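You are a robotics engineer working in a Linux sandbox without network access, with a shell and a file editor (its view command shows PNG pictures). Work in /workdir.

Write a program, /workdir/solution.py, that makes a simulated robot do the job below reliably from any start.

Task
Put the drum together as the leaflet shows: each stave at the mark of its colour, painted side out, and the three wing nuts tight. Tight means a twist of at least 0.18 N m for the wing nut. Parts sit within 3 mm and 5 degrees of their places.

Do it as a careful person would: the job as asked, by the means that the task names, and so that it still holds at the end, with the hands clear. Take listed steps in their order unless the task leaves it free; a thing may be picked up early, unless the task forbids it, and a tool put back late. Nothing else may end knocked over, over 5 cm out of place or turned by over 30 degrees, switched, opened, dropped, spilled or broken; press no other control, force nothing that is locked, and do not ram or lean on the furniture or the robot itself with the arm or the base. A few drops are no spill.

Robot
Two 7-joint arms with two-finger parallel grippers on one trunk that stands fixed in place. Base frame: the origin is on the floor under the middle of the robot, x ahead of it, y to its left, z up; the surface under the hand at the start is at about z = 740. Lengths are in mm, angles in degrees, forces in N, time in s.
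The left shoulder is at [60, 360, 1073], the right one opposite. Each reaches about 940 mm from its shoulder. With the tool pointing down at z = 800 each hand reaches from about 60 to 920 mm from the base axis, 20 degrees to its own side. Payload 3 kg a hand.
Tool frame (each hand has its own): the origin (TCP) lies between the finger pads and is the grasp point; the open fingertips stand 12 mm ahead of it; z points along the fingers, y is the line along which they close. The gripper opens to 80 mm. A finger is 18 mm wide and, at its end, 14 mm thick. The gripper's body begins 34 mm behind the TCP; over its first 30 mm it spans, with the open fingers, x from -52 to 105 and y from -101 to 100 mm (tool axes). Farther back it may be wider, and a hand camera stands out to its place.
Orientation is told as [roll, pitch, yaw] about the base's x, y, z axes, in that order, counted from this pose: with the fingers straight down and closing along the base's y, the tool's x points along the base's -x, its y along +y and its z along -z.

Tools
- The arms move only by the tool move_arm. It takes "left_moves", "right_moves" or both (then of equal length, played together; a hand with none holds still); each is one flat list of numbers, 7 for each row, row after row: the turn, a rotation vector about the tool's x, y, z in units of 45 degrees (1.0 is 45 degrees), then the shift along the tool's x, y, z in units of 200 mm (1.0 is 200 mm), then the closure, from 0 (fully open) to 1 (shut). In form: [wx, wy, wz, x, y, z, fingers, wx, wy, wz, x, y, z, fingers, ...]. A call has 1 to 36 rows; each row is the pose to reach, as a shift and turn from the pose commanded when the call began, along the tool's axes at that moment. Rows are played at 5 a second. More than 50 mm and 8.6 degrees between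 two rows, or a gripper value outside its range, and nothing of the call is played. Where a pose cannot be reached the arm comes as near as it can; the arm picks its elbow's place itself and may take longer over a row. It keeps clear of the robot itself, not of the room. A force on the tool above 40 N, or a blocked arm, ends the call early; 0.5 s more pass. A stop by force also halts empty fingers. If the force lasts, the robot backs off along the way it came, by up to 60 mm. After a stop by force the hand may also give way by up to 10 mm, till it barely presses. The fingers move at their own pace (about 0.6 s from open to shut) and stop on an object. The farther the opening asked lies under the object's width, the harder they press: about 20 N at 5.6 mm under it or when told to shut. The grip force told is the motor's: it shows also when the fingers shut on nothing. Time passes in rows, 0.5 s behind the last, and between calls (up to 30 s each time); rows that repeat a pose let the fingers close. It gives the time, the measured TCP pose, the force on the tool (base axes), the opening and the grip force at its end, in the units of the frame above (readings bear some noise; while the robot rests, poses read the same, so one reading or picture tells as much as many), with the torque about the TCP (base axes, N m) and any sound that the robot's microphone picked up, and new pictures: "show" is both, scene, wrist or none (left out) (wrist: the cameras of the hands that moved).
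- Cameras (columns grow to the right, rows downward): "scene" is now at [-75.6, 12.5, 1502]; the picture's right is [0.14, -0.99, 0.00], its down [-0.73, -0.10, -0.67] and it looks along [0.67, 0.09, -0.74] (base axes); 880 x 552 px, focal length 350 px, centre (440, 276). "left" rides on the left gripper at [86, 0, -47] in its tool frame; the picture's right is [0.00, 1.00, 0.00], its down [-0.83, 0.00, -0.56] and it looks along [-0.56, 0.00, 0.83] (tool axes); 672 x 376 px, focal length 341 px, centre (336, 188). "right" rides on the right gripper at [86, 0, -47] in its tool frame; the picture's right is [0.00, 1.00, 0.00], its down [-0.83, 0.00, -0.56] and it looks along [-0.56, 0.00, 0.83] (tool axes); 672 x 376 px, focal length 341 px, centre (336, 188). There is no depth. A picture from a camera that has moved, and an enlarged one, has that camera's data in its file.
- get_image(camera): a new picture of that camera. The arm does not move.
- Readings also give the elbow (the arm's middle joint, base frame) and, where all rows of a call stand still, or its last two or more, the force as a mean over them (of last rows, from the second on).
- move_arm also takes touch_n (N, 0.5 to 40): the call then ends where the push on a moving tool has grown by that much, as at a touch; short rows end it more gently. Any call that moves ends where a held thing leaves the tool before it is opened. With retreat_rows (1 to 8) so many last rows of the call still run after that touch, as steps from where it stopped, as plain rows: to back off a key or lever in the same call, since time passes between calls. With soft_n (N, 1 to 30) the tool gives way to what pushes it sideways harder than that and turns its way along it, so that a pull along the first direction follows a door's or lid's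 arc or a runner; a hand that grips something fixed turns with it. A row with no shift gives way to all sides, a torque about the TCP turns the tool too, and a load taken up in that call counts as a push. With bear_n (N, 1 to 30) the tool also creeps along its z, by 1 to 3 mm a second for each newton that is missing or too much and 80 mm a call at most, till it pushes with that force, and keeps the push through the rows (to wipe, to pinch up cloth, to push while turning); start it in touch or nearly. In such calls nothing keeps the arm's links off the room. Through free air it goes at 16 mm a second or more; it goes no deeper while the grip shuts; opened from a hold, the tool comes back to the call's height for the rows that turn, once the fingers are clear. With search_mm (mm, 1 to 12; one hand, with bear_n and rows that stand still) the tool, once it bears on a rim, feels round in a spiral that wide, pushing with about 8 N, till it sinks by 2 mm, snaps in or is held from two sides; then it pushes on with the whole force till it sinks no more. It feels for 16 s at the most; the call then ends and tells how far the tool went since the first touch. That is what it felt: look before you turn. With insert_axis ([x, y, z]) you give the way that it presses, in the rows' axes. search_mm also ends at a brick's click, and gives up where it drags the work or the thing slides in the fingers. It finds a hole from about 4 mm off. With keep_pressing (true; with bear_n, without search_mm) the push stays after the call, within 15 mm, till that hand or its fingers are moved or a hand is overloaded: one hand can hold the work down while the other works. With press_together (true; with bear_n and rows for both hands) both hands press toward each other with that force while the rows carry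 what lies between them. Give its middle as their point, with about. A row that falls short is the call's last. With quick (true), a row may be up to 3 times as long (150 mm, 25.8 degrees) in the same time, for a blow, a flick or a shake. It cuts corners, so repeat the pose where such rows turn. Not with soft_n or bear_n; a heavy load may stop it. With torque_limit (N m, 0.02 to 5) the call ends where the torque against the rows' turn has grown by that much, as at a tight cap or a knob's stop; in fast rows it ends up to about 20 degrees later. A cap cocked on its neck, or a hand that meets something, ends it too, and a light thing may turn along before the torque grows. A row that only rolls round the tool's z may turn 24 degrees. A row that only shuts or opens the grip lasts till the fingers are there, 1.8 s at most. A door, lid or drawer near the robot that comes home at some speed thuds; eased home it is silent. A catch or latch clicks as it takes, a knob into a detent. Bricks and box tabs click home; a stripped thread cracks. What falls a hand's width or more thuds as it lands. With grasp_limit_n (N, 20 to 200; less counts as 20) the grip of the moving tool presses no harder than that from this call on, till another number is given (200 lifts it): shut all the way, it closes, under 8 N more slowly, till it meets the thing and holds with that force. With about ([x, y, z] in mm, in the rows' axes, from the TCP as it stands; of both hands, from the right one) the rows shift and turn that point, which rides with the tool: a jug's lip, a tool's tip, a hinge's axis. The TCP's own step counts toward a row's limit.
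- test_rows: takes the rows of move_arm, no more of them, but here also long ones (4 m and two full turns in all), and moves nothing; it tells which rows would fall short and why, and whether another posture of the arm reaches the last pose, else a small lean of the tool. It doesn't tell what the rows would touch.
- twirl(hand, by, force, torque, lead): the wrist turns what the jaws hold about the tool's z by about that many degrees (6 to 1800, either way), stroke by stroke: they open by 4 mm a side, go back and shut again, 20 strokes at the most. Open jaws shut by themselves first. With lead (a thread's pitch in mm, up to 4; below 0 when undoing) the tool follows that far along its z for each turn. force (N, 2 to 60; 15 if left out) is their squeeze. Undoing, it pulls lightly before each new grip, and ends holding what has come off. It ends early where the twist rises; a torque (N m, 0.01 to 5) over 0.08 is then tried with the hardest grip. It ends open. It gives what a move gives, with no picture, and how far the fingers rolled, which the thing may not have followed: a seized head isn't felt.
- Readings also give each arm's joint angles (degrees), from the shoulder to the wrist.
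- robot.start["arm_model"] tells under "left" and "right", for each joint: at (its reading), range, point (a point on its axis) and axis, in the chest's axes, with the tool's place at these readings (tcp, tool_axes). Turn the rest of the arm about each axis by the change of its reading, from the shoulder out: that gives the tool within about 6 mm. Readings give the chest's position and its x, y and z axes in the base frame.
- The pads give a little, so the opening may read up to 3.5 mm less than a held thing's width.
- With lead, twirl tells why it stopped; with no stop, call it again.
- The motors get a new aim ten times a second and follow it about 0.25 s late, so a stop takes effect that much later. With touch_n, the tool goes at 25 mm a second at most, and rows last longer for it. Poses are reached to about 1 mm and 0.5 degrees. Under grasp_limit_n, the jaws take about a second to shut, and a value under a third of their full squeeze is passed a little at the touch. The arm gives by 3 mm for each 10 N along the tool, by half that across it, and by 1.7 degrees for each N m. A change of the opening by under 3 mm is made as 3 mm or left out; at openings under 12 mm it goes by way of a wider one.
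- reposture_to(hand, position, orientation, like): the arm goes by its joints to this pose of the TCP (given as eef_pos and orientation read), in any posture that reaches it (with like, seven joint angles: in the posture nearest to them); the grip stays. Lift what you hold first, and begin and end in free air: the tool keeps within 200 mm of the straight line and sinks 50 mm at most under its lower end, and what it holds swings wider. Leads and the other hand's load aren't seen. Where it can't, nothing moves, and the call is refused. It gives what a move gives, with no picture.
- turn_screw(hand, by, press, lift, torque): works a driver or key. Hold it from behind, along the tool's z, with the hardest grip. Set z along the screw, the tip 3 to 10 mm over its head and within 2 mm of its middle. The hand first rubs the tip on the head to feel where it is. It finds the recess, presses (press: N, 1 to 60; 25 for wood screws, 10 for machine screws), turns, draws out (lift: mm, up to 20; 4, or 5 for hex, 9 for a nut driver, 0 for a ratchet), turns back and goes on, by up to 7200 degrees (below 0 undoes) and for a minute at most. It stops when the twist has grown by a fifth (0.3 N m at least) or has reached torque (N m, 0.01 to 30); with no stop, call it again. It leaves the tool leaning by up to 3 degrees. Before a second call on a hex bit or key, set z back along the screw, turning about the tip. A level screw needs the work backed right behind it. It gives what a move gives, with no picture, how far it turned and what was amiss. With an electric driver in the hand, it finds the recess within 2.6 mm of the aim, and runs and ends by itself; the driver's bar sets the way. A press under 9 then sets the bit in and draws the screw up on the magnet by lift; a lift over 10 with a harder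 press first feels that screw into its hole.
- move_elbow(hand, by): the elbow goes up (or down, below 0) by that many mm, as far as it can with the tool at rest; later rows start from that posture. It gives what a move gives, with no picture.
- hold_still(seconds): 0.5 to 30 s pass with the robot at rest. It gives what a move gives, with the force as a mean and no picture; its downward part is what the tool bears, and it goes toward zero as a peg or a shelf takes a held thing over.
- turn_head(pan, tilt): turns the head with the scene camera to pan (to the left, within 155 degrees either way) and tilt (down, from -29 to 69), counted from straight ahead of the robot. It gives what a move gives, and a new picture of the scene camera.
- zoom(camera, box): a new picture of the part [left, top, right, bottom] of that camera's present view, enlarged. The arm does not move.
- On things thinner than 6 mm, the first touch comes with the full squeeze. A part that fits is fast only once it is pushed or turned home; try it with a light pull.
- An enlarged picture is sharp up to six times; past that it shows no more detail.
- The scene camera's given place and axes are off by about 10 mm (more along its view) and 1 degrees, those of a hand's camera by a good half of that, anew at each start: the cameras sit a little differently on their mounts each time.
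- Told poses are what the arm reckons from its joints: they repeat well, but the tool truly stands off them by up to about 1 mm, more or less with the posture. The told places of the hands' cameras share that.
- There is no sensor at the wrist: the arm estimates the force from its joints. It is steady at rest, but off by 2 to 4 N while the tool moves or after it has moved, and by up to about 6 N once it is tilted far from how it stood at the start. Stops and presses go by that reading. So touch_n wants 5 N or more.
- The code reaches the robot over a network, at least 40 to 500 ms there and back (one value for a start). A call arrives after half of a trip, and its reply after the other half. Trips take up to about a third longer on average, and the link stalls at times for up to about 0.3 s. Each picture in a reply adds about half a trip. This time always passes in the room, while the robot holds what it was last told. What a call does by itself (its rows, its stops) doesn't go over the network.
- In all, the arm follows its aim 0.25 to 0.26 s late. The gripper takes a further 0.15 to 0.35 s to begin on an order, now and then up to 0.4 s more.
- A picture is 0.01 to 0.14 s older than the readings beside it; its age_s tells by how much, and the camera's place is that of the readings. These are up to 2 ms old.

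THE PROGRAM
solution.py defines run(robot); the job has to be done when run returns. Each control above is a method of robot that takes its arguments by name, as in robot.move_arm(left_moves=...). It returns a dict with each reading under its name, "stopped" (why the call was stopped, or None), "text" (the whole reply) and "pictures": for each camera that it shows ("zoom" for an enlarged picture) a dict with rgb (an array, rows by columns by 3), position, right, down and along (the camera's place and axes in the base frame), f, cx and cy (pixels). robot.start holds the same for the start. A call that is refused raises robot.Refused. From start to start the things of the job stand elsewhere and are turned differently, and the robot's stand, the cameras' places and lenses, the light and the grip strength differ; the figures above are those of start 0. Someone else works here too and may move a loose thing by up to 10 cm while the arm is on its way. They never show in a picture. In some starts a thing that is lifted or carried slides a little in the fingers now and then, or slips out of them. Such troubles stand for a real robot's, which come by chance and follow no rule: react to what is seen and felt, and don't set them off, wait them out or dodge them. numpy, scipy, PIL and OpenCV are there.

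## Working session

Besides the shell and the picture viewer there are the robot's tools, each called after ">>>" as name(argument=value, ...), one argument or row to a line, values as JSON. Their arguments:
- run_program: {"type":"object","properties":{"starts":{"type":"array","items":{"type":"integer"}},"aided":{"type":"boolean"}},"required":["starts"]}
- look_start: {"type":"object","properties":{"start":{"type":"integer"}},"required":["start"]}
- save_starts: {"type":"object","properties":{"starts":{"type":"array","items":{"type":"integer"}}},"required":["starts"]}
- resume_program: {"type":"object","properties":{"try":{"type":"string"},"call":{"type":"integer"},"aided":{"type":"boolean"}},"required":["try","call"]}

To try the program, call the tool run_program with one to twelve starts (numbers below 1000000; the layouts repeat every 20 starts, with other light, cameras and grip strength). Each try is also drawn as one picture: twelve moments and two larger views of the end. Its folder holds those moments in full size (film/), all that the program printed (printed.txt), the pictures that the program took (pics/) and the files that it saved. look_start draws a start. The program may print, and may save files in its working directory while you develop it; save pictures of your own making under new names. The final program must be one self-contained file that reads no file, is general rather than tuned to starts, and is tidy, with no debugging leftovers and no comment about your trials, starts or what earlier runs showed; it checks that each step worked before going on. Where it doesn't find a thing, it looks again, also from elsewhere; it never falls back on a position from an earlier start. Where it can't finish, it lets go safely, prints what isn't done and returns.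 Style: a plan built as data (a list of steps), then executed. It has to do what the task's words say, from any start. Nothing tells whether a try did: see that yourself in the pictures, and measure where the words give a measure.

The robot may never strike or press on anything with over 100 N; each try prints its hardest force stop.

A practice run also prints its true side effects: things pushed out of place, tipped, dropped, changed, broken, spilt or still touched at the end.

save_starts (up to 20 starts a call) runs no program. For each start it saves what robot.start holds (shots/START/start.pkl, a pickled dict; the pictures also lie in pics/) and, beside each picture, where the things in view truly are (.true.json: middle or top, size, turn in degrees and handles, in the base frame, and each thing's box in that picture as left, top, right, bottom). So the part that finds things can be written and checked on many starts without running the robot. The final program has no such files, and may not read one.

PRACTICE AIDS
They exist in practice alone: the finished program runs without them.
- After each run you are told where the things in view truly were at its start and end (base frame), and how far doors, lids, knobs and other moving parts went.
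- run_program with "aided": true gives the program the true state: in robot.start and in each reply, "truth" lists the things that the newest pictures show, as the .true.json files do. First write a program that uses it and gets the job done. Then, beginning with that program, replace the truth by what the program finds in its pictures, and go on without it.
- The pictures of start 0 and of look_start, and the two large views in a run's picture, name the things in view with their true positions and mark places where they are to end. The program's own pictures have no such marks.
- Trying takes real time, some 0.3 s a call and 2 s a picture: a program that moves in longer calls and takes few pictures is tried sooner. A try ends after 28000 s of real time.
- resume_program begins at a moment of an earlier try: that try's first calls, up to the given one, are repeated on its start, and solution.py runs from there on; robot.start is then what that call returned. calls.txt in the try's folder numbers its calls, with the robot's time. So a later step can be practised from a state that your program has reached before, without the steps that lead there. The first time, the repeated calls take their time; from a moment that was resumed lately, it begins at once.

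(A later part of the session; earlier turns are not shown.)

```bash
cd /workdir && cat src/d_arm.py
```

```text
# ---------------------------------------------------------------- arms

CAMERA = pose([86, 0, -47], np.column_stack([Y, [-0.827, 0, -0.562], [-0.562, 0, 0.827]]))
HAND_BOXES = np.array([[[-20, -102, -70], [20, 102, -34]], [[-32, -102, -110], [32, 102, -70]],
                       [[-52, -16, -84], [0, 16, -46]], [[70, -14, -90], [108, 14, -48]],
                       [[0, -20, -125], [95, 20, -72]], [[-46, -46, -190], [46, 46, -110]]], float)
HAND = sum((box(*corners.T).unseen() for corners in HAND_BOXES), Shape())


class Dropped(Trouble):
    """The held part has left the fingers."""


def downward(yaw):
    return turn(yaw * Z) @ FINGERS_DOWN


def backed(tool, by):
    return tool @ shift(z=-by)


def raised(frame, by):
    return shift(z=by) @ frame


def hand_boxes(opening):
    y = opening / 2
    fingers = np.array([[[-9, y, -8], [9, y + 14.5, 12]], [[-10.5, y, -34], [10.5, y + 26, -8]]])
    return np.concatenate([fingers, np.sort(fingers * [1, -1, 1], axis=1), HAND_BOXES])


def hand_gaps(tool, opening, cloud, floor):
    """How far each box of the hand is from the cloud or the floor; the first four are the fingers."""
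    boxes = hand_boxes(opening)
    low = tool[2, 3] + (boxes * tool[2, :3]).min(1).sum(1) - floor
    local = apply(inv(tool), cloud[abs(cloud - at(tool)).max(1) < 260])[:, None]
    outside = np.maximum(np.maximum(boxes[:, 0] - local, local - boxes[:, 1]), 0)
    return np.linalg.norm(outside, axis=2).min(0, initial=200), low


class Arm:
    """One arm's kinematics, as far as they are needed to judge reach and room."""

    def __init__(self, hand, start):
        model = start["arm_model"][hand]
        chest = pose(start["chest position"], np.transpose(start["chest axes"]))
        self.side = 1 if hand == "left" else -1
        self.zero, self.limits = np.array(model["at"], float), np.array(model["range"], float).T
        self.points, self.axes = apply(chest, model["point"]), unit(np.array(model["axis"]) @ chest[:3, :3].T)
        self.tool = chest @ pose(model["tcp"], Rotation.from_matrix(np.transpose(model["tool_axes"])).as_matrix())
        elbow, wrist, last = self.points[[3, 5, 6]]
        inward, back = -self.side * self.axes[5] * np.sign(self.axes[5, 1]), unit(elbow - wrist)
        self.balls = [(4, wrist + 75 * inward, 56), (4, wrist + 70 * inward + 70 * back, 50),
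                      (4, wrist + 45 * inward + 140 * back, 50), (4, wrist + 220 * back, 62),
                      (4, wrist + 300 * back, 65), (3, elbow, 85), (5, wrist, 58),
                      (5, (wrist + last) / 2, 55), (5, backed(self.tool, 215)[:3, 3], 55)]

    def links(self, joints):
        turns = turn(self.axes * (joints - self.zero)[:, None])
        moves = pose(self.points - np.einsum("kij,kj->ki", turns, self.points), turns)
        return np.array(list(itertools.accumulate(moves, np.matmul)))

    def solve(self, tool, joints, rounds=8):
        """Joint angles near the given ones that bring the tool there, or None."""
        joints = np.array(joints, float)
        for _ in range(rounds):
            links = self.links(joints)
            now = links[-1] @ self.tool
            error = np.r_[at(tool) - at(now), 4 * turn_of(tool @ inv(now))]
            if norm(error) < 0.5:
                return joints
            axes = np.einsum("kij,kj->ki", links[:, :3, :3], self.axes)
            points = np.einsum("kij,kj->ki", links[:, :3, :3], self.points) + at(links)
            slope = np.hstack([np.cross(axes, at(now) - points) * np.pi / 180, 4 * axes]).T
            step = slope.T @ np.linalg.solve(slope @ slope.T + 0.02 * np.eye(6), error)
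            joints = np.clip(joints + step * min(1, 25 / abs(step).max()), self.limits[0] + 4, self.limits[1] - 4)
        return None

    def posture(self, tool):
        """Joint angles for that pose with the elbow up, or None."""
        joints = self.zero.copy()
        for frame in self.between(self.tool, tool, 120, 30):
            joints[2] *= 0.5
            joints = self.solve(frame, joints, 14)
            if joints is None:
                break
        return joints

    def bearing(self, tool):
        return heading(at(backed(tool, 207)) - self.points[0]) - 45 * self.side

    def split(self, tool):
        """The tool's lean as a rotation vector, and its yaw counted within the last joint's range."""
        lean = swing(-Z, tool[:3, 2])
        middle = self.bearing(tool)
        return lean, middle + wrap(heading((turn(-lean) @ tool[:3, :3] @ FINGERS_DOWN)[:, 0]) - middle)

    def wrist(self, tool):
        """How far the last joint is from the middle of its range, about; turning a nut on makes it less."""
        return self.split(tool)[1] - self.bearing(tool)

    def stretch(self, tool):
        """How far the wrist is from the shoulder."""
        way = at(backed(tool, 207)) - self.points[0]
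        along = way @ tool[:3, 2]
        return float(np.hypot(along, norm(way - along * tool[:3, 2]) - 88))

    def between(self, start, end, step, turn_step):
        """Poses from just after start up to end."""
        (lean0, yaw0), (lean1, yaw1) = self.split(start), self.split(end)
        if norm(turn_of(inv(start) @ end)) < 30:
            yaw1 = yaw0 + wrap(yaw1 - yaw0)
        n = int(np.ceil(max(norm(at(end) - at(start)) / step, np.hypot(norm(lean1 - lean0), yaw1 - yaw0) / turn_step, 0.01)))
        return [pose(at(start) + t * (at(end) - at(start)), turn(lean0 + t * (lean1 - lean0)) @ downward(yaw0 + t * (yaw1 - yaw0)))
                for t in np.arange(1, n + 1) / n]

    def spheres(self, joints):
        links = self.links(joints)
        return np.array([apply(links[k], p) for k, p, _ in self.balls]), np.array([r for _, _, r in self.balls])

    def outline(self, joints):
        """The arm as a shape that hides things."""
        centres, radii = self.spheres(joints)
        ways = unit([w for w in itertools.product((-1, 0, 1), repeat=3) if any(w)])
        return Shape(solids=[np.column_stack([ways, -ways @ c - r]) for c, r in zip(centres, radii)],
                     cloud=centres[:, None] + 1.2 * radii[:, None, None] * ways)

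    def gap(self, joints, tree, floor):
        centres, radii = self.spheres(joints)
        return float((np.minimum(tree.query(centres)[0], centres[:, 2] - floor) - radii).min())


class Rig:
    """The robot: its readings, its moves and its pictures."""

    def __init__(self, robot):
        self.robot, self.reading = robot, robot.start
        self.arms = {hand: Arm(hand, robot.start) for hand in HANDS}
        self.mounts = {camera: Mount() for camera in HANDS + ("scene",)}
        self.closure = dict.fromkeys(HANDS, 0.0)
        self.held, self.grip = dict.fromkeys(HANDS), dict.fromkeys(HANDS, 0.0)
        self.wide = robot.start["pictures"]["scene"]

    def tool(self, hand):
        axes = Rotation.from_euler("xyz", self.reading[hand + "_orientation"], degrees=True).as_matrix()
        return pose(self.reading[hand + "_eef_pos"], axes @ FINGERS_DOWN)

    def opening(self, hand):
        return float(self.reading[hand + "_gripper_width"])

    def force(self, hand):
        return np.array(self.reading[hand + "_contact_force"], float)

    def moment(self, hand):
        return np.array(self.reading[hand + "_moment"], float)

    def joints(self, hand):
        return np.array(self.reading[hand + "_joint angles"], float)

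    def where(self, body):
        return self.tool(body.hand) @ body.pose if body.hand else body.pose

    def ask(self, control, **arguments):
        try:
            reply = getattr(self.robot, control)(**arguments)
        except self.robot.Refused as refusal:
            raise Trouble(f"{control} was refused: {refusal}") from None
        if "left_eef_pos" in reply:
            self.reading = reply
        return reply

    def play(self, hand, path, opening=None, **options):
        """Plays the poses as rows. Tells whether all of them were reached."""
        if opening is not None:
            self.closure[hand] = float(np.clip(1 - opening / 80, 0, 1))
        aim = self.tool(hand)
        while path:
            count = 1
            while count < min(36, len(path)) and norm(turn_of(inv(aim) @ path[count])) < 160:
                count += 1
            steps = [inv(aim) @ frame for frame in path[:count]]
            rows = [float(v) for s in steps for v in (*turn_of(s) / 45, *at(s) / 200, self.closure[hand])]
            reply = self.ask("move_arm", **{hand + "_moves": rows}, **options)
            self.feel_grip(hand, reply["stopped"] or "")
            if reply["stopped"] or "out of reach" in reply["text"]:
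                return False
            aim, path = path[count - 1], path[count:]
        return True

    def roll(self, hand, by, each, **options):
        """Turns the tool about its z, following a thread where it turns forward. Returns the turn and whether it was stopped."""
        start = self.tool(hand)
        angles = np.linspace(0, by, int(np.ceil(abs(by) / each)) + 1)[1:37]
        rows = [float(v) for a in angles for v in (0, 0, a / 45, 0, 0, PITCH * max(a, 0) / 360 / 200, self.closure[hand])]
        stopped = self.ask("move_arm", **{hand + "_moves": rows}, **options)["stopped"]
        self.feel_grip(hand, stopped or "")
        return by / 2 + wrap(heading((inv(start) @ self.tool(hand))[:, 0]) - by / 2), bool(stopped)

    def feel_grip(self, hand, stopped):
        part = self.held[hand]
        if part and ("left the tool" in stopped or self.opening(hand) < 0.6 * self.grip[hand]):
            self.release(hand).known = False
            raise Dropped(f"the {part.name} slipped from the fingers")

    def take(self, hand, part):
        part.pose, part.hand = inv(self.tool(hand)) @ self.where(part), hand
        self.held[hand], self.grip[hand] = part, self.opening(hand)

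    def release(self, hand):
        part = self.held[hand]
        part.pose, part.hand, self.held[hand] = self.where(part), None, None
        return part

    def path(self, hand, stops, step=35.0, turn_step=8.0):
        out = [self.tool(hand)]
        for stop in stops:
            out += self.arms[hand].between(out[-1], stop, step, turn_step)
        return out[1:]

    def move(self, hand, *stops, step=35.0, opening=None, **options):
        """Goes through the poses by straight lines, and has to arrive."""
        path = self.path(hand, stops, step)
        if not self.play(hand, path + path[-1:], opening, **options):
            raise Trouble(f"the {hand} arm fell short: {self.reading['stopped'] or 'out of reach'}")

    def feel_way(self, hand, goal, step=2.0, touch=7.0):
        """Goes slowly toward the pose till something is touched. Returns the way that is left."""
        self.play(hand, self.path(hand, [goal], step, 3), touch_n=touch)
        return norm(at(goal) - at(self.tool(hand)))

    def set_fingers(self, hand, opening):
        self.play(hand, [self.tool(hand)] * 2, opening)
        return self.opening(hand)

    def settle(self, hand, goal, points, within=0.3, back=Z):
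        """Comes up to the pose, again if need be, till the points (in the tool's frame) stand right across the way."""
        for _ in range(4):
            self.move(hand, pose(7 * back) @ goal, goal, step=7)
            miss = apply(self.tool(hand), points) - apply(goal, points)
            if np.linalg.norm(np.cross(miss, back), axis=-1).max() < within:
                break

    def view(self, picture, camera):
        fingers = [Body("fingers", fingers_shape(self.opening(hand)), np.eye(4), hand) for hand in HANDS]
        others = [hand for hand in HANDS if hand != camera]
        arms = [Body("hand", HAND, np.eye(4), hand) for hand in others]
        arms += [Body("arm", self.arms[hand].outline(self.joints(hand)), np.eye(4)) for hand in others]
        return View(picture, self.mounts[camera], {hand: self.tool(hand) for hand in HANDS}, fingers, arms)

    def look(self, hand):
        return self.view(self.ask("get_image", camera=hand)["pictures"][hand], hand)

    def look_wide(self):
        self.wide = self.ask("get_image", camera="scene")["pictures"]["scene"]
        return self.view(self.wide, "scene")

    def enlarged(self, corner, size):
        bounds = [float(v) for v in (*corner, *(corner + size))]
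        return self.ask("zoom", camera="scene", box=bounds)["pictures"]["zoom"]

    def look_at(self, points):
        """An enlarged picture of the scene camera that shows the points."""
        whole = View(self.wide, self.mounts["scene"])
        pixels = whole.project(points)
        size = whole.size * np.clip(((np.ptp(pixels, axis=0) + 12) / whole.size).max(), 1 / 6, 1)
        corner = np.clip((pixels.min(0) + pixels.max(0) - size) / 2, 0, whole.size - size)
        return self.view(self.enlarged(corner, size), "scene")

    def look_over(self, points, factor=4):
        """The same, put together from several pictures that are each enlarged by the factor."""
        whole = View(self.wide, self.mounts["scene"])
        pixels, size = np.clip(whole.project(points), 0, whole.size), whole.size // factor
        counts = np.ceil(np.ptp(pixels, axis=0) / size).astype(int)
        corner = np.clip(np.round((pixels.min(0) + pixels.max(0) - counts * size) / 2), 0, whole.size - counts * size)
        tiles = [[self.enlarged(corner + size * [i, j], size) for i in range(counts[0])] for j in range(counts[1])]
        return self.view(dict(tiles[0][0], rgb=np.vstack([np.hstack([t["rgb"] for t in row]) for row in tiles])), "scene")
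```

```bash
cd /workdir && cat src/e_find.py src/f_bench.py
```

```text
# ---------------------------------------------------------------- finding things

TABLE = 740.0
AREA = np.array([[300, -500], [980, 620]], float)
FLAT = [4, 4, 1, 0.3, 0.3, 4]
LYING_NUT = [turn(pitch * Y) @ turn(roll * Z) for pitch, roll in ((90, 0), (106, 0), (90, 22), (90, -22))]
RESTS = {"ring": [np.eye(3)], "head": [np.eye(3)], "hoop": [np.eye(3)], "buffer": [np.eye(3), turn(90 * Y)],
         "nut": LYING_NUT + [np.eye(3), turn(180 * Y)]}


def chart(view, height, step, area=AREA):
    """The picture as seen from above at that height: its points, their colours, and which are in sight."""
    xs, ys = (np.arange(low, high, step) for low, high in np.transpose(area))
    points = grid(xs, ys, height).reshape(len(xs), len(ys), 3)
    pixels = view.project(points)
    return points, view.read(view.rgb, pixels), view.inside(pixels)


def summits(points, values, size, least):
    found = (values == ndimage.maximum_filter(values, size)) & (values > least)
    return points[found][np.argsort(-values[found])]


def find_base(view, base):
    """Finds the base by its circle of marks, in a picture whose camera may be well off. Tells how well it shows."""
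    points, image, seen = chart(view, TABLE + BASE_HEIGHT, 2.0)
    radius = np.hypot(*np.meshgrid(span(82, 2), span(82, 2)))
    marks, middle = (abs(radius - 55) < 5) | (abs(radius - 75) < 6), radius < 42
    kernel = (marks / marks.sum() - 2 * middle / middle.sum()).astype(np.float32)
    paints = paint_map(image)
    shares = np.min([cv2.filter2D(((paints == k) & seen).astype(np.float32), -1, kernel) for k in range(2)], 0)
    found = [(0, base.pose)]
    for spot in summits(points, shares, 21, 0.02)[:6]:
        if max(f[0] for f in found) > 0.45:
            break
        toward = (at(view.pose) - spot) / (view.pose[2, 3] - spot[2])
        rests = [pose(toward * rise + TABLE * Z) for rise in span(30, 6)]
        frames = (pose(spot * [1, 1, 0] + grid(span(9, 3), span(9, 3), 0))[:, None, None] @ np.array(rests)[:, None]
                  @ spin(Z, span(18, 4))).reshape(-1, 4, 4)
        found += hunt([view], base, frames, 3, span(3, 1), [4, 4, 8, 1.5, 1.5, 4], [], 3)
    best = max(found, key=lambda f: f[0])[1]
    found = []
    for turned in 0, 40, 80:
        base.pose = best @ spin(Z, turned)
        found.append((sharpen([view], base, [4, 4, 8, 1.5, 1.5, 2], []), base.pose))
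    quality, base.pose = max(found, key=lambda f: f[0])
    return quality


def find_round(views, body, floor, others, area=AREA):
    """Places where the ring, the head or the hoop may lie flat, as (support, pose), best first."""
    places = grid(*(np.arange(low, high, 4.0) for low, high in np.transpose(area)))
    for thing in others:
        if thing.kind in ("ring", "head", "hoop", "base") and thing is not body and thing.known and not thing.hand:
            places = places[np.linalg.norm(places - at(thing.pose)[:2], axis=1) > 140]
    if not len(places):
        return []
    turns = span(60, 2) if body.kind == "hoop" else [0]
    return hunt(views, body, spread_out(shift(z=floor), places, [0]), 4, turns, FLAT, others, 5)


def likeness(view, kind, height, area):
    """Where, seen from above, the picture is brassier (nut) or blacker (buffer) than its surroundings."""
    points, image, seen = chart(view, height, 1.5, np.array(area) + [[-40], [40]])
    ground, image = cv2.medianBlur(image, 51), cv2.GaussianBlur(image, (0, 0), 0.8)
    if kind == "nut":
        like = (tint(image)[..., 1] < tint(ground)[..., 1] - 0.22) & (tint(image)[..., 0] > 0)
    else:
        like = (abs(tint(image)).max(-1) < 0.25) & (image.max(-1) < 0.8 * ground.max(-1))
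    return points, cv2.GaussianBlur((like & seen).astype(np.float32), (0, 0), 5.5 if kind == "nut" else 4)


def find_small(views, body, floor, others, area=AREA, most=14):
    """Places where a buffer or a nut may lie, as (support, pose), best first."""
    points, like = likeness(views[0], body.kind, floor + 8, area)
    spots = summits(points, like, 17, 0.2 if body.kind == "nut" else 0.35)
    spots = spots[((spots[:, :2] > area[0]) & (spots[:, :2] < area[1])).all(1)]
    rest = [b for b in others if b is not body]
    rests = [resting(body.shape, axes, floor) for axes in RESTS[body.kind]]
    found = []
    for spot in spots[~views[0].hidden(spots + 8 * Z, rest)][:most]:
        frames = spread_out(rests, spot[:2] + grid(span(8, 1.6), span(8, 1.6)), np.arange(0, 360, 9))
        found += hunt(views, body, frames, 1.6, span(4, 2), [2, 2, 1, 4, 4, 4], rest, 4)[:1]
    return sorted(found, key=lambda f: -f[0])


def straight_edges(views, floor, area, leaflets, count=36):
    """Straight edges in space on which the views agree and that are not print, as pairs of ends, the surest first."""
    heights = grid(*[floor + np.arange(1, 240, 4.0)] * 2)
    along, found = np.linspace(0.05, 0.95, 10)[:, None], []
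    for view in views:
        view.field(1)
        lines = cv2.HoughLinesP(np.uint8(view.fields[0].any(2)), 1, np.pi / 180, 20, minLineLength=28, maxLineGap=5)
        for line in np.reshape([] if lines is None else lines, (-1, 2, 2)) + 0.5:
            ends = np.stack([view.on_level(line[k], heights[:, k:k + 1]) for k in (0, 1)], 1)
            length = np.linalg.norm(ends[:, 1] - ends[:, 0], axis=1)
            keep = (length > 22) & (length < 140) & ((ends[..., :2] > area[0]) & (ends[..., :2] < area[1])).all((1, 2))
            if keep.any():
                points = ends[keep, :1] * (1 - along) + ends[keep, 1:] * along
                agree = [v.agreement(points, 2) for v in views]
                merit = np.min([np.sum(agree, 0) - a for a in agree], 0) * np.sqrt(length[keep])
                best = ends[keep][merit.argmax()]
                if not view.hidden(best + 20 * unit(best - at(view.pose)), leaflets).all():
                    found.append((merit.max(), best))
    kept = []
    for _, ends in sorted(found, key=lambda f: -f[0]):
        if len(kept) < count and all(np.linalg.norm(np.cross(ends - k[0], unit(k[1] - k[0])), axis=1).max() > 4 for k in kept):
            kept.append(ends)
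    return kept


def find_stave(views, stave, floor, others, area):
    """Poses in which a stave may stand, lean or lie, as (support, pose), best first."""
    frames = []
    for first, last in straight_edges(views, floor, area, [b for b in others if b.kind == "leaflet"]):
        slides = span(max(STAVE_LENGTH - norm(last - first), 0) / 2, 6) + STAVE_LENGTH / 2
        corners = pose([[x, y, z] for x, y in ((-20.9, 5.5), (20.9, 5.5), (-23.4, -1.4), (23.4, -1.4)) for z in slides])
        for way in last - first, first - last:
            frames.append(pose((first + last) / 2, turn(swing(Z, way))) @ spin(Z, span(180, 10)[1:])[:, None] @ corners)
    frames = np.concatenate([np.reshape(f, (-1, 4, 4)) for f in frames] + [stave.pose[None]])
    frames = frames[(frames[:, 2] @ np.c_[stave.shape.cloud[::9], np.ones(len(stave.shape.cloud[::9]))].T).min(1) > floor - 7]
    values = sum(scores(view, stave, frames, 2.5, most=90) for view in views) if len(frames) else np.zeros(1)
    flips = [shift(z=-60) @ spin(X, a) @ spin(Z, b) @ shift(z=60) for a in (0, 180) for b in (0, 180)]
    found, before = [], stave.pose
    for frame in peaks(frames, values, 6, 20, [[0, 0, -60]]):
        for flip in flips:
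            stave.pose = frame @ flip
            quality = sharpen(views, stave, [4, 4, 4, 6, 6, 6], others, (6, 3, 1.5, 0.8))
            found.append((quality * paint_agreement(views, stave, others), stave.pose))
    stave.pose = before
    return sorted(found, key=lambda f: -f[0])


def stave_faces(stave):
    """Points on the stave's outer side, top end, inner side and tenon."""
    depths = np.arange(-100, 0, 8)
    outer = (polar(69.6, span(12, 6) + 90) - 63.5 * Y + depths[:, None, None] * Z).reshape(-1, 3)
    faces = outer, grid(span(15, 3), span(3, 3), 0.5), grid(span(14, 7), -6, depths), grid(span(8, 4), [-3.8, 3.4], [-128, -124])
    return [apply(stave.pose, points) for points in faces]


def paints_seen(views, stave, others):
    """For each of those faces, the paints that the views show on it."""
    return [[paint for view in views if (paint := paint_of(view.colour(points, others + [stave])))] for points in stave_faces(stave)]


def paint_agreement(views, stave, others):
    """1 where the faces that should be painted are and the others are not, down to a half."""
    agree = [(paint == "wood") == (k > 1) for k, paints in enumerate(paints_seen(views, stave, others)) for paint in paints]
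    return 0.5 + 0.5 * np.mean(agree or [0])


def stave_paint(views, stave, others):
    outer, top = paints_seen(views, stave, others)[:2]
    paints = [paint for paint in outer + outer + top if paint != "wood"]
    return max(paints, key=paints.count, default=None)
# ---------------------------------------------------------------- what is on the table

SHOWS = {"base": 0.3, "stave": 0.35, "ring": 0.45, "head": 0.4, "hoop": 0.45, "buffer": 0.55, "nut": 0.42}


class Bench:
    """Knows where things are, and keeps that up to date."""

    def __init__(self, rig):
        self.rig, self.floor = rig, TABLE
        self.base = Body("base", BASE, shift(z=TABLE))
        self.parts = [Body(kind, shape, shift(z=TABLE)) for kind, shape, count in (
            ("ring", RING, 1), ("hoop", HOOP, 1), ("head", HEAD, 1), ("buffer", BUFFER, 3), ("nut", NUT, 3))
            for _ in range(count)]
        for part in self.parts:
            part.known = False
        self.furniture, self.marks, self.rack, self.bare = [], [], None, None
        self.crowd = (None, None, None)

    @property
    def bodies(self):
        return [self.base] + self.furniture + [p for p in self.parts if p.known]

    def obstacles(self, leave_out=None):
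        """The surface points of all that lies or stands about, and a search tree over them."""
        bodies = [b for b in self.bodies if b is not leave_out and not b.hand]
        key = [b.pose.tobytes() for b in bodies]
        if key != self.crowd[0]:
            cloud = np.concatenate([apply(b.pose, b.shape.cloud) for b in bodies])
            cloud = cloud[np.unique(np.round(cloud / 3), axis=0, return_index=True)[1]]
            self.crowd = (key, cloud, cKDTree(cloud))
        return self.crowd[1:]

    def overview(self):
        corners = grid(AREA[:, 0], AREA[:, 1] * [0.9, 0.9], [TABLE])
        return self.rig.look_over(np.concatenate([corners, corners[2:] + 120 * Z]))

    def calibrate(self, hand, views):
        """Works out how the hand's camera sits, from its views of the base and of its own fingers."""
        mount, seen = self.rig.mounts[hand], []
        for view in views:
            probe = Body("base", BASE, self.base.pose)
            if find_base(view, probe) > SHOWS["base"]:
                thirds = round(heading((inv(self.base.pose) @ probe.pose)[:, 0]) / 120)
                seen.append((view, inv(view.pose) @ probe.pose @ spin(Z, -120 * thirds)))
        if len(seen) < 3:
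            raise Trouble(f"the {hand} camera does not see the base")
        points = np.concatenate([polar(70, [0, 90, 180, 270], BASE_HEIGHT), polar(ROD_RADIUS, [0, 120, 240], 100)])
        start = seen[0][0].told @ seen[0][1]

        def unpack(x):
            return pose(x[:3], turn(x[3:6])), pose(at(start) + x[6:9], turn((heading(start[:, 0]) + x[9]) * Z))

        def misses(x):
            sits, base = unpack(x)
            gaps = [apply(view.told @ sits @ local, points) - apply(base, points) for view, local in seen]
            return np.r_[np.ravel(gaps), x[:3] / 12, x[3:6], (base[2, 3] - self.floor) * 0.5]

        mount.pose, self.base.pose = unpack(least_squares(misses, np.zeros(10), loss="soft_l1").x)
        pivot = inv(views[0].told) @ views[0].tools[hand]
        fit(views, [], {mount: (pivot, [1.5, 1.5, 1.5, 0.02, 0.02, 0.1])}, reaches=(2, 1, 0.5))
        sharpen([view for view, _ in seen], self.base, [2, 2, 2, 0.02, 0.02, 1], [])
        self.floor = self.base.pose[2, 3]

    def take_stock(self, wide, view, seen_base):
        """With the base measured by the hands, sets the scene camera right and finds all else."""
        mount, turns = view.mount, round(heading((inv(self.base.pose) @ seen_base)[:, 0]) / 120)
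        mount.pose = inv(view.told) @ self.base.pose @ spin(Z, 120 * turns) @ inv(seen_base) @ view.pose
        fit([view], [self.base], {mount: (mount.pose, [10, 10, 20, 1, 1, 1])})
        self.marks = [paint_of(view.colour(apply(self.base.pose, polar(75, 20 + 40 * k + span(12, 2), BASE_HEIGHT)), [self.base]))
                      for k in range(9)]
        self.find_rack(view)
        self.find_leaflets(wide)
        self.find_missing([view])
        flat = [p for p in self.parts if p.known and p.kind != "stave"]
        free = {p: (pose(middle_of(p)), [3, 3, 0.1, 0.1, 0.1, 3]) for p in flat}
        fit([view], [self.base] + flat, {**free, mount: (mount.pose, [3, 3, 3, 0.3, 0.3, 0.3])}, self.bodies)
        self.map_table(view)

    def find_rack(self, view):
        probe = Body("rack", FULL_RACK, np.eye(4))
        places = grid(*(np.arange(low, high, 7.0) for low, high in np.transpose(AREA)))
        for yaws in 90 + span(30, 6), 270 + span(150, 6):
            found = hunt([view], probe, spread_out(shift(z=self.floor), places, yaws), 7, span(4, 1), FLAT, [self.base])
            if found and found[0][0] > 0.55:
                break
        if not found or found[0][0] < 0.4:
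            raise Trouble("the rack of staves is not in sight")
        self.rack = Body("rack", RACK, found[0][1])
        self.furniture.append(self.rack)
        staves = [Body("stave", STAVE, self.rack.pose @ shift(*p, RACK_HEIGHT + STAVE_LENGTH)) for p in RACK_PLACES]
        self.parts += staves
        for stave in staves:
            stave.colour = stave_paint([view], stave, self.bodies)

    def find_leaflets(self, view):
        probe = Body("leaflet", LEAFLET, np.eye(4))
        frames = spread_out(shift(z=self.floor), grid(np.arange(600, 1100, 9.0), np.arange(-500, 900, 9.0)), span(24, 3))
        for quality, frame in hunt([view], probe, frames, 9, span(3, 1), [10, 10, 1, 0.3, 0.3, 5], self.bodies, 10):
            if quality > 0.42 and all(norm(at(frame) - at(b.pose)) > 380 for b in self.furniture if b.kind == "leaflet"):
                self.furniture.append(Body("leaflet", LEAFLET, frame))

    def find_missing(self, views, area=AREA):
        """Looks for the parts whose place is not known."""
        for kind in "ring", "hoop", "head", "buffer", "nut":
            missing = [p for p in self.parts if p.kind == kind and not p.known]
            if missing:
                finder = find_small if kind in ("buffer", "nut") else find_round
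                found = finder(views, missing[0], self.floor, self.bodies, area)
                for quality, frame in found:
                    if quality > SHOWS[kind] and not self.taken(missing[0], frame):
                        missing[0].pose, missing[0].known = frame, True
                        missing.pop(0)
                        if not missing:
                            break

    def map_table(self, view):
        """Notes how far each spot of the table is from its edge and from things that are not the job's."""
        points, image, seen = chart(view, self.floor, 5.0)
        tints = tint(cv2.GaussianBlur(image, (0, 0), 0.8))
        wood = abs(tints - np.median(tints[paint_map(image) == 3], 0)).max(-1) < 0.17
        covered = view.hidden(points.reshape(-1, 3), self.bodies).reshape(wood.shape)
        free = ndimage.binary_closing(seen & (wood | ndimage.binary_dilation(covered, iterations=2)))
        self.bare = points.reshape(-1, 3), 5 * ndimage.distance_transform_edt(free).ravel()

    def free_spots(self, room, part, count=6):
        """Spots of the bare table with that much room around, the handiest first."""
        points, margin = self.bare
        apart = cKDTree(self.obstacles(part)[0][:, :2]).query(points[:, :2])[0]
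        merit = np.minimum(apart, room + 70) + np.minimum(margin, room + 40) - 0.12 * np.linalg.norm(points[:, :2] - [520, 0], axis=1)
        merit[(margin < room) | (apart < room)] = -np.inf
        spots = []
        while len(spots) < count and np.isfinite(merit.max()):
            spots.append(points[merit.argmax()])
            merit[np.linalg.norm(points - spots[-1], axis=1) < 70] = -np.inf
        return spots

    def drum_outline(self):
        return apply(self.base.pose, np.concatenate([polar(115, span(180, 30), z) for z in (0, ROD_HEIGHT + 10)]))

    def follow_base(self, before):
        for part in self.parts:
            if part.placed:
                part.pose = self.base.pose @ inv(before) @ part.pose

    def track_base(self, scene, close=None):
        """Finds the base again in a picture of the scene camera, and more exactly in one from a hand."""
        before, spread = self.base.pose, [2, 2, 0.05, 0.01, 0.01, 1]
        self.base.pose = level(raised(before, self.floor - before[2, 3]))
        if sharpen([scene], self.base, spread, self.bodies, (1.5, 0.8)) < 0.45:
            self.base.pose = before
            for reach, step in (12, 2), (130, 4):
                offsets = grid(span(reach, step), span(reach, step), 0, 0, 0, span(4 + reach / 5, step))
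                found = self.hunt_drum(scene, offsets, step)
                if found and found[0][0] > SHOWS["base"]:
                    self.base.pose = found[0][1]
                    break
            else:
                raise Trouble("the base is not where it was")
        self.follow_base(before)
        if close:
            before = self.base.pose
            sharpen([close], self.base, [0.7, 0.7, 0.3, 0.05, 0.05, 0.2], self.bodies, (1.5, 1, 0.6))
            self.follow_base(before)
            scene.mount = Mount(scene.mount.pose)
            pivot = inv(scene.told) @ pose(middle_of(self.base))
            fit([scene], [self.base], {scene.mount: (pivot, [1, 1, 0.5, 0.05, 0.05, 0.2])}, self.bodies, (1.5, 0.8))

    def hunt_drum(self, scene, offsets, step):
        back = inv(self.base.pose)
        drum = Body("drum", sum((p.shape.unseen().moved(back @ p.pose) for p in self.parts if p.placed), BASE), self.base.pose)
        frames = varied(drum.pose, pose(at(drum.pose)), offsets)
        return hunt([scene], drum, frames, step, span(2, 0.7), [2, 2, 0.05, 0.01, 0.01, 1], [b for b in self.bodies if b.hand], 4, True)

    def track_held(self, views, part):
        """Measures how the part sits in the fingers, also where it has slid."""
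        pivot, before, others = np.eye(4), part.pose, self.bodies
        for view in views:
            view.discount([b for b in others if b is self.base or b.placed], others)
        fit(views, [part], {part: (pivot, [0.7, 0.5, 0.3, 1.5, 1.5, 1.5])}, others, (2, 1, 0.6))
        found = [(support(views, part, others) + 0.09, part.pose)]
        offsets = grid(span(8, 1), 0, np.arange(-2, 15), 0, span(14, 0.7), 0)
        frames, part.pose = varied(before, pivot, offsets), before
        values = sum(scores(view, part, frames, 0.8, view.showing(part, others)) for view in views)
        for part.pose in peaks(frames, values, 3, 3, part.shape.cloud[[0, -1]]):
            fit(views, [part], {part: (pivot, [1.5, 0.5, 1.5, 1.5, 1.5, 1.5])}, others, (2, 1, 0.6))
            found.append((support(views, part, others), part.pose))
        quality, part.pose = max(found, key=lambda f: f[0])
        return quality

    def spot(self, views, part, reach=7.2):
        """Finds a part again that lies or stands about where it did. Returns how well it shows, and its pose."""
        turns = [0] if part.kind in ROUND else span(6, 3)
        tilt = 2 if part.kind in ("stave", "nut") else 0.5
        offsets = grid(span(reach, 1.2), span(reach, 1.2), 0, 0, 0, turns)
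        frames = varied(part.pose, pose(middle_of(part)), offsets)
        spread = [2, 2, 0.4, tilt, tilt, max(turns) / 2]
        return (hunt(views, part, frames, 1.2, np.divide(turns, 3), spread, self.bodies, 3, True) + [(0, part.pose)])[0]

    def relocate(self, view, part):
        """Finds a loose part in a hand's picture, where it was or nearby. Tells whether it did."""
        before, middle = part.pose, middle_of(part)
        found = [self.spot([view], part)]
        if part.kind in RESTS and found[0][0] < 0.68:
            finder = find_small if part.kind in ("buffer", "nut") else find_round
            found += [f for f in finder([view], part, self.floor, self.bodies, middle[:2] + [[-130], [130]])
                      if f[0] > found[0][0] + 0.08 and not self.taken(part, f[1])]
        quality, part.pose = max(found, key=lambda f: f[0])
        part.known = quality > SHOWS[part.kind]
        if not part.known:
            part.pose = before
            raise Trouble(f"the {part.name} is not where it was")
        if angle(part.pose[:3, 2], Z) < 3 and part.kind != "stave":
            part.pose = level(part.pose)
        return True

    def taken(self, part, frame):
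        """Whether another part of that kind is known to be there."""
        return any(norm(middle_of(part, frame) - middle_of(p)) < 11 for p in self.bodies if p is not part and p.kind == part.kind)

    def seated(self, views, part):
        """Whether the part shows in its seat."""
        quality, frame = self.spot(views, part, 4.8)
        off = inv(part.pose) @ frame
        good = quality > 0.8 * SHOWS[part.kind] and norm(at(off)) < 3.5 and angle(off[:3, 2], Z) < 6
        if good and part.kind == "nut":
            part.pose = pose(at(frame) * [1, 1, 0] + part.pose[2, 3] * Z, level(frame)[:3, :3])
        return good
```

```bash
cd /workdir && cat src/g_moves.py
```

```text
# ---------------------------------------------------------------- grasps and routes

WING_HEIGHT, WING_SPAN, WINGS_OPEN = 19.0, 39.3, 54.0


class Grasp:
    """The tool's pose in a part's frame, the opening to come with, and the width that the fingers then meet.

    In a flush one the fingertips go down till they touch what the part lies on.
    """

    def __init__(self, tool, opening, width, cost=0.0, flush=False):
        self.tool, self.opening, self.width, self.cost, self.flush = tool, opening, width, cost, flush


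def upright_grasps(point, yaws, leans, opening, width, cost=0.0):
    """Grasps along the part's z with the TCP at the point, leaning about the line of closing."""
    return [Grasp(pose(point, downward(yaw) @ turn(lean * Y)), opening, width, cost + abs(lean) / 90)
            for yaw in yaws for lean in leans]


def wall_grasps(radius, height, opening, width, bearings):
    return [g for b in bearings for g in upright_grasps(polar(radius, b, height), (b - 90, b + 90), [0], opening, width)]


def low_grasps(part, point, yaws, leans, floor, opening, width, cost=0.0, flush=False):
    """Grasps that close level through the point, with the fingers as far down as the floor lets them."""
    out = []
    for yaw, lean in itertools.product(yaws, leans):
        axes = downward(yaw) @ turn(lean * Y)
        tool = pose(apply(part.pose, point), axes) @ shift(x=3.3 * np.sign(round(axes[2, 0], 3)))
        lowest = tool[2, 3] + 12 * axes[2, 2] - 9 * abs(axes[2, 0])
        depth = max((floor + (1 if flush else 2) - lowest) / -axes[2, 2], 1.5)
        if depth < 9.5:
            out.append(Grasp(inv(part.pose) @ backed(tool, depth), opening, width, cost + abs(lean) / 150, flush))
    return out


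def stave_grasps(stave, floor):
    """By the faces at its top end, or else across its width."""
    out = upright_grasps([0, 0, -4], (0, 180), (0, -12, 12, -26, 26, -40, 40), 26, 10.5)
    if abs(stave.pose[2, 2]) > 0.99:
        return out
    up = Y * np.sign(stave.pose[2, 1])
    for down, way, lean in itertools.product((88, 66, 44, 104, 22), (-1, 1), (0, -22, 22, -40, 40)):
        axes = np.column_stack([way * Z, np.cross(-up, way * Z), -up]) @ turn(lean * Y)
        tool = pose([0, 1.4, -down], axes)
        tips = apply(stave.pose @ tool, grid([-9, 9], [-46, 46], 12))[:, 2].min()
        depth = max((floor + 1 - tips) / max(-(stave.pose @ tool)[2, 2], 0.1), 3)
        if depth < 10.5:
            out.append(Grasp(backed(tool, depth), 62, 46, abs(lean) / 60 + abs(down - 70) / 100, depth > 3))
    return out


def nut_grasps(nut, floor):
    """By the tips of its wings; the other way serves only to fetch it nearer."""
    leans = (0, -9, 9, -24, 24, -45, 45)
    if abs(nut.pose[2, 2]) > 0.7:
        yaws = heading(nut.pose[:, 1]) + np.array([90, 270])
        return low_grasps(nut, 17.5 * Z, yaws, leans, floor, WINGS_OPEN, WING_SPAN) \
            + low_grasps(nut, 6 * Z, yaws + 90, leans, floor, 34, 16.5, 1)
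    yaws, roll = heading(nut.pose[:, 2]) + np.array([0, 180]), abs(nut.pose[2, 1])
    return low_grasps(nut, 17.5 * Z, yaws, leans[:3] if roll > 0.12 else leans, floor, WINGS_OPEN, WING_SPAN - 3 * roll, 0, True) \
        + low_grasps(nut, 10 * Z, yaws + 90, leans, floor, 42, 18, 1)


def buffer_grasps(buffer, floor):
    leans = (0, -12, 12, -26, 26, -45, 45)
    if abs(buffer.pose[2, 2]) > 0.7:
        return low_grasps(buffer, 6 * Z, span(180, 30)[1:], leans, floor, 34, 19)
    yaws = heading(buffer.pose[:, 2]) + np.array([0, 180])
    return low_grasps(buffer, 6 * Z, yaws, leans, floor, 36, 19) + low_grasps(buffer, 6 * Z, yaws + 90, leans, floor, 30, 11.5, 1)


WALL_GRASPS = {
    "ring": wall_grasps(67.3, 21, 40, 21, span(180, 15)[1:]),
    "head": wall_grasps(73.4, 24, 20, 6.5, span(180, 15)[1:]),
    "hoop": wall_grasps(82.4, 19, 18, 5, [b + 120 * k for b in (30, 45, 60, 75, 90) for k in range(3)]),
}


class Planner:
    """Chooses hands, grasps and ways that keep clear of all that is known."""

    def __init__(self, rig, bench):
        self.rig, self.bench = rig, bench

    def strain(self, hand, tool, opening, part=None, hover=40):
        """How awkward it is to come to that pose and to leave it; infinite where it cannot be done."""
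        arm, floor = self.rig.arms[hand], self.bench.floor
        twist, stretch = abs(arm.wrist(tool)), max(arm.stretch(tool), arm.stretch(raised(tool, min(hover, 40))))
        if twist > 152 or max(stretch, arm.stretch(raised(tool, hover))) > 706 or tool[2, 2] > -0.45:
            return np.inf
        cloud, tree = self.bench.obstacles(part)
        gaps, low = hand_gaps(tool, opening, cloud, floor)
        fingers, body = gaps[:4].min(), min(gaps[4:].min(), low[4:].min())
        if fingers < 0.7 or body < 4 or low[:4].min() < 0.3:
            return np.inf
        joints = arm.posture(tool)
        room = -1 if joints is None else arm.gap(joints, tree, floor)
        if room < 8:
            return np.inf
        return (np.exp(-fingers / 5) + 2 * np.exp(-body / 10) + 2 * np.exp(-room / 20) + (twist / 150) ** 4
                + (max(stretch - 640, 0) / 66) ** 2 + angle(tool[:3, 2], -Z) / 120)

    def grasps(self, part):
        if part.kind in WALL_GRASPS:
            return WALL_GRASPS[part.kind]
        lowest = apply(part.pose, part.shape.cloud)[:, 2].min()
        floor = self.bench.floor if lowest < self.bench.floor + 3 else lowest
        return {"stave": stave_grasps, "nut": nut_grasps, "buffer": buffer_grasps}[part.kind](part, floor)

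    def picks(self, part):
        """The ways to take the part, as (cost, hand, grasp), the easiest first."""
        picks = [(grasp.cost + self.strain(hand, part.pose @ grasp.tool, grasp.opening, part), hand, grasp)
                 for grasp in self.grasps(part) for hand in HANDS]
        return sorted((p for p in picks if p[0] < np.inf), key=lambda p: p[0])

    def room_along(self, hand, path, opening):
        """The least room that the hand, the arm and what is held have along the path."""
        arm, held, floor = self.rig.arms[hand], self.rig.held[hand], self.bench.floor
        (cloud, tree), joints, least = self.bench.obstacles(), self.rig.joints(hand), np.inf
        load = apply(held.pose, held.shape.cloud[::3]) if held else None
        for tool in path:
            joints = arm.solve(tool, joints, 20)
            if joints is None:
                return -np.inf
            least = min(least, np.min(hand_gaps(tool, opening, cloud, floor)), arm.gap(joints, tree, floor) + 8)
            if held:
                points = apply(tool, load)
                least = min(least, tree.query(points, distance_upper_bound=60)[0].min(), points[:, 2].min() - floor)
        return least

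    def travel(self, hand, goal, opening=None):
        """Goes up as far as is needed, across, and down to the pose."""
        rig, arm, start = self.rig, self.rig.arms[hand], self.rig.tool(hand)
        width = max(rig.opening(hand), opening or 0)
        ways = []
        for height in max(start[2, 3], goal[2, 3]) + np.arange(0, 360, 20):
            if ways and height > 1200:
                break
            first, last = (self.drawn_in(arm, raised(frame, height - frame[2, 3])) for frame in (start, goal))
            for stops in [first, last], [first, self.midway(arm, first, last), last]:
                across = [first] + [f for a, b in zip(stops, stops[1:]) for f in arm.between(a, b, 20, 8)]
                ways.append((self.room_along(hand, across, width), stops))
                if ways[-1][0] > -np.inf:
                    break
            if ways[-1][0] > 20:
                break
        room, stops = max(ways, key=lambda w: w[0])
        if room < 6:
            raise Trouble(f"there is no way for the {hand} arm")
        rig.move(hand, *stops, goal, opening=opening, step=30 if rig.held[hand] else 40)

    @staticmethod
    def drawn_in(arm, tool):
        """The pose, moved toward the shoulder if the arm would be stretched."""
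        excess = max(arm.stretch(tool) - 700, 0)
        return pose(1.2 * excess * unit((arm.points[0] - at(tool)) * [1, 1, 0])) @ tool

    @staticmethod
    def midway(arm, first, last):
        """A pose half way at a comfortable distance from the shoulder, with the tool upright."""
        middle = level(arm.between(first, last, norm(at(last) - at(first)) / 2 + 1, 400)[0] @ spin(X, 180)) @ spin(X, 180)
        way = (at(middle) - arm.points[0]) * [1, 1, 0]
        return pose(unit(way) * (np.clip(norm(way), 480, 620) - norm(way))) @ middle

    def parking(self, hand):
        return pose([380, 600 * self.rig.arms[hand].side, 1100], downward(0))

    def parked(self, hand):
        return norm(at(self.parking(hand)) - at(self.rig.tool(hand))) < 20

    def park(self, hand):
        if not self.parked(hand):
            self.travel(hand, self.parking(hand))

    def call_up(self, hand):
        """Makes room for that hand."""
        self.park(other(hand))


class Move:
    """One carry: a hand takes the part with a grasp and brings it to the goal, a pose of the part.

    It ends in the seat or on the table. With a second grasp, the other hand takes the part over on the way.
    """

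    def __init__(self, cost, part, hand, grasp, goal, seats, second=None):
        self.cost, self.part, self.hand, self.grasp = cost, part, hand, grasp
        self.goal, self.seats, self.second = goal, seats, second


def cheapest(moves):
    return min((m for m in moves if m and m.cost < np.inf), key=lambda m: m.cost, default=None)


class Router:
    """Finds how a part gets to its seat: straight, from hand to hand, or by way of the table."""

    def __init__(self, planner):
        self.planner, self.rig, self.bench = planner, planner.rig, planner.bench

    def first_move(self, step, parts):
        for stops in range(3):
            move = cheapest([self.route(step, part, stops) for part in parts])
            if move:
                return move
        raise Trouble(f"the {step.name} cannot be taken where it is")

    def route(self, step, part, stops):
        picks = self.planner.picks(part)
        if not stops:
            return self.straight(step, part, picks) or self.passed_on(step, part, picks)
        before = part.pose
        for move in itertools.islice(self.stagings(part, picks), 16):
            part.pose = self.settled(part, move.goal)
            onward = self.route(step, part, stops - 1)
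            part.pose = before
            if onward and onward.cost < 4:
                return move
        return None

    def seating(self, step, part, hand, grasp, known):
        """The (cost, goal) of the easiest way to set the part in with that grasp."""
        best = (np.inf, None)
        for turned in step.turns:
            goal = self.bench.base.pose @ step.seat @ spin(Z, turned)
            if step.kind == "buffer" and grasp.tool[2, 2] > 0:
                goal = goal @ shift(z=12) @ spin(X, 180)
            tool = raised(goal @ grasp.tool, step.short + 1.5)
            if angle(tool[:3, 2], -Z) > step.lean or (step.kind == "nut" and grasp.opening != WINGS_OPEN):
                continue
            key = hand, (np.round(tool[:3], 2) + 0.0).tobytes()
            if key not in known:
                known[key] = self.planner.strain(hand, tool, grasp.width + 8, part, step.above)
                if step.kind == "nut":
                    known[key] += abs(self.rig.arms[hand].wrist(tool) - 115) / 20
            best = min(best, (known[key], goal), key=lambda b: b[0])
        return best

    def straight(self, step, part, picks):
        best, known = None, {}
        for cost, hand, grasp in picks:
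            if best and cost > best.cost - 0.2:
                break
            more, goal = self.seating(step, part, hand, grasp, known)
            best = cheapest([best, Move(cost + more, part, hand, grasp, goal, True)])
        return best

    def passed_on(self, step, part, picks):
        """For a stave that is taken across its width, well below its top and with the camera toward its tenon."""
        moves, known = [], {}
        for cost, hand, grasp in picks:
            if step.kind == "stave" and grasp.tool[2, 3] < -75 and grasp.tool[2, 0] < -0.9:
                meeting = self.meeting(hand, grasp.tool)
                for second in stave_grasps(part, self.bench.floor)[:14]:
                    more, goal = self.seating(step, part, other(hand), second, known)
                    more += self.planner.strain(other(hand), meeting @ second.tool, second.opening, part)
                    moves.append(Move(cost + second.cost + more - 0.5, part, hand, grasp, goal, True, second))
        return cheapest(moves)

    def meeting(self, giver, tool):
        """The stave's pose for the handing over: aslant, with its top toward the hand that takes it."""
        side = self.rig.arms[other(giver)].side
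        along = unit([0, side, 1])
        face = unit([0, -side, 1]) * -np.sign(tool[1, 2])
        return pose([470, 30 * side, self.bench.floor + 340], np.column_stack([np.cross(face, along), face, along]))

    def attitudes(self, part, grasp):
        """How the part may be turned when it is put down, as (cost, axes)."""
        axes = part.pose[:3, :3]
        if part.kind == "stave":
            return [(0, turn(swing(axes[:, 1] * np.sign(axes[2, 1]), Z)) @ axes)]
        if part.kind in WALL_GRASPS or abs(axes[2, 2]) > 0.7:
            return [(0, turn(swing(axes[:, 2] * np.sign(axes[2, 2]), Z)) @ axes)]
        closing = (part.pose @ grasp.tool)[:3, 1]
        turned = [turn(closing * a) @ axes for a in (-90, -78, -64, 64, 78, 90)]
        tilts = [min(angle(a[:, 2], Z), angle(a[:, 2], -Z) if part.kind == "buffer" else 180) for a in turned]
        return [(tilt / 30, a) for tilt, a in zip(tilts, turned) if tilt < 30] + [(4, axes)]

    def settled(self, part, goal):
        """How the part comes to rest when it is let go in that pose."""
        if part.kind == "stave" or abs(goal[2, 2]) < 0.7:
            return goal
        rest = resting(part.shape, turn(swing(goal[:3, 2] * np.sign(goal[2, 2]), Z)) @ goal[:3, :3], self.bench.floor)
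        return pose(middle_of(part, goal) * [1, 1, 0]) @ rest

    def stagings(self, part, picks):
        """Moves to free spots of the table, the easiest for each spot first."""
        room = {"stave": 72, "ring": 85, "head": 92, "hoop": 112}.get(part.kind, 40)
        for spot in self.bench.free_spots(room, part):
            moves = []
            for cost, hand, grasp in picks[:14]:
                for more, axes in self.attitudes(part, grasp):
                    if not any(m.cost < cost + more - 1.5 for m in moves):
                        for goal in spread_out(resting(part.shape, axes, self.bench.floor), spot[None], span(180, 45)[1:]):
                            strain = self.planner.strain(hand, raised(goal @ grasp.tool, 1), grasp.opening, part)
                            moves += [Move(cost + more + strain, part, hand, grasp, goal, False)] if strain < np.inf else []
            kept = []
            for move in sorted(moves, key=lambda m: m.cost):
                if len(kept) < 4 and all(norm(turn_of(inv(k.goal) @ move.goal)) > 40 for k in kept):
                    kept.append(move)
                    yield move
```

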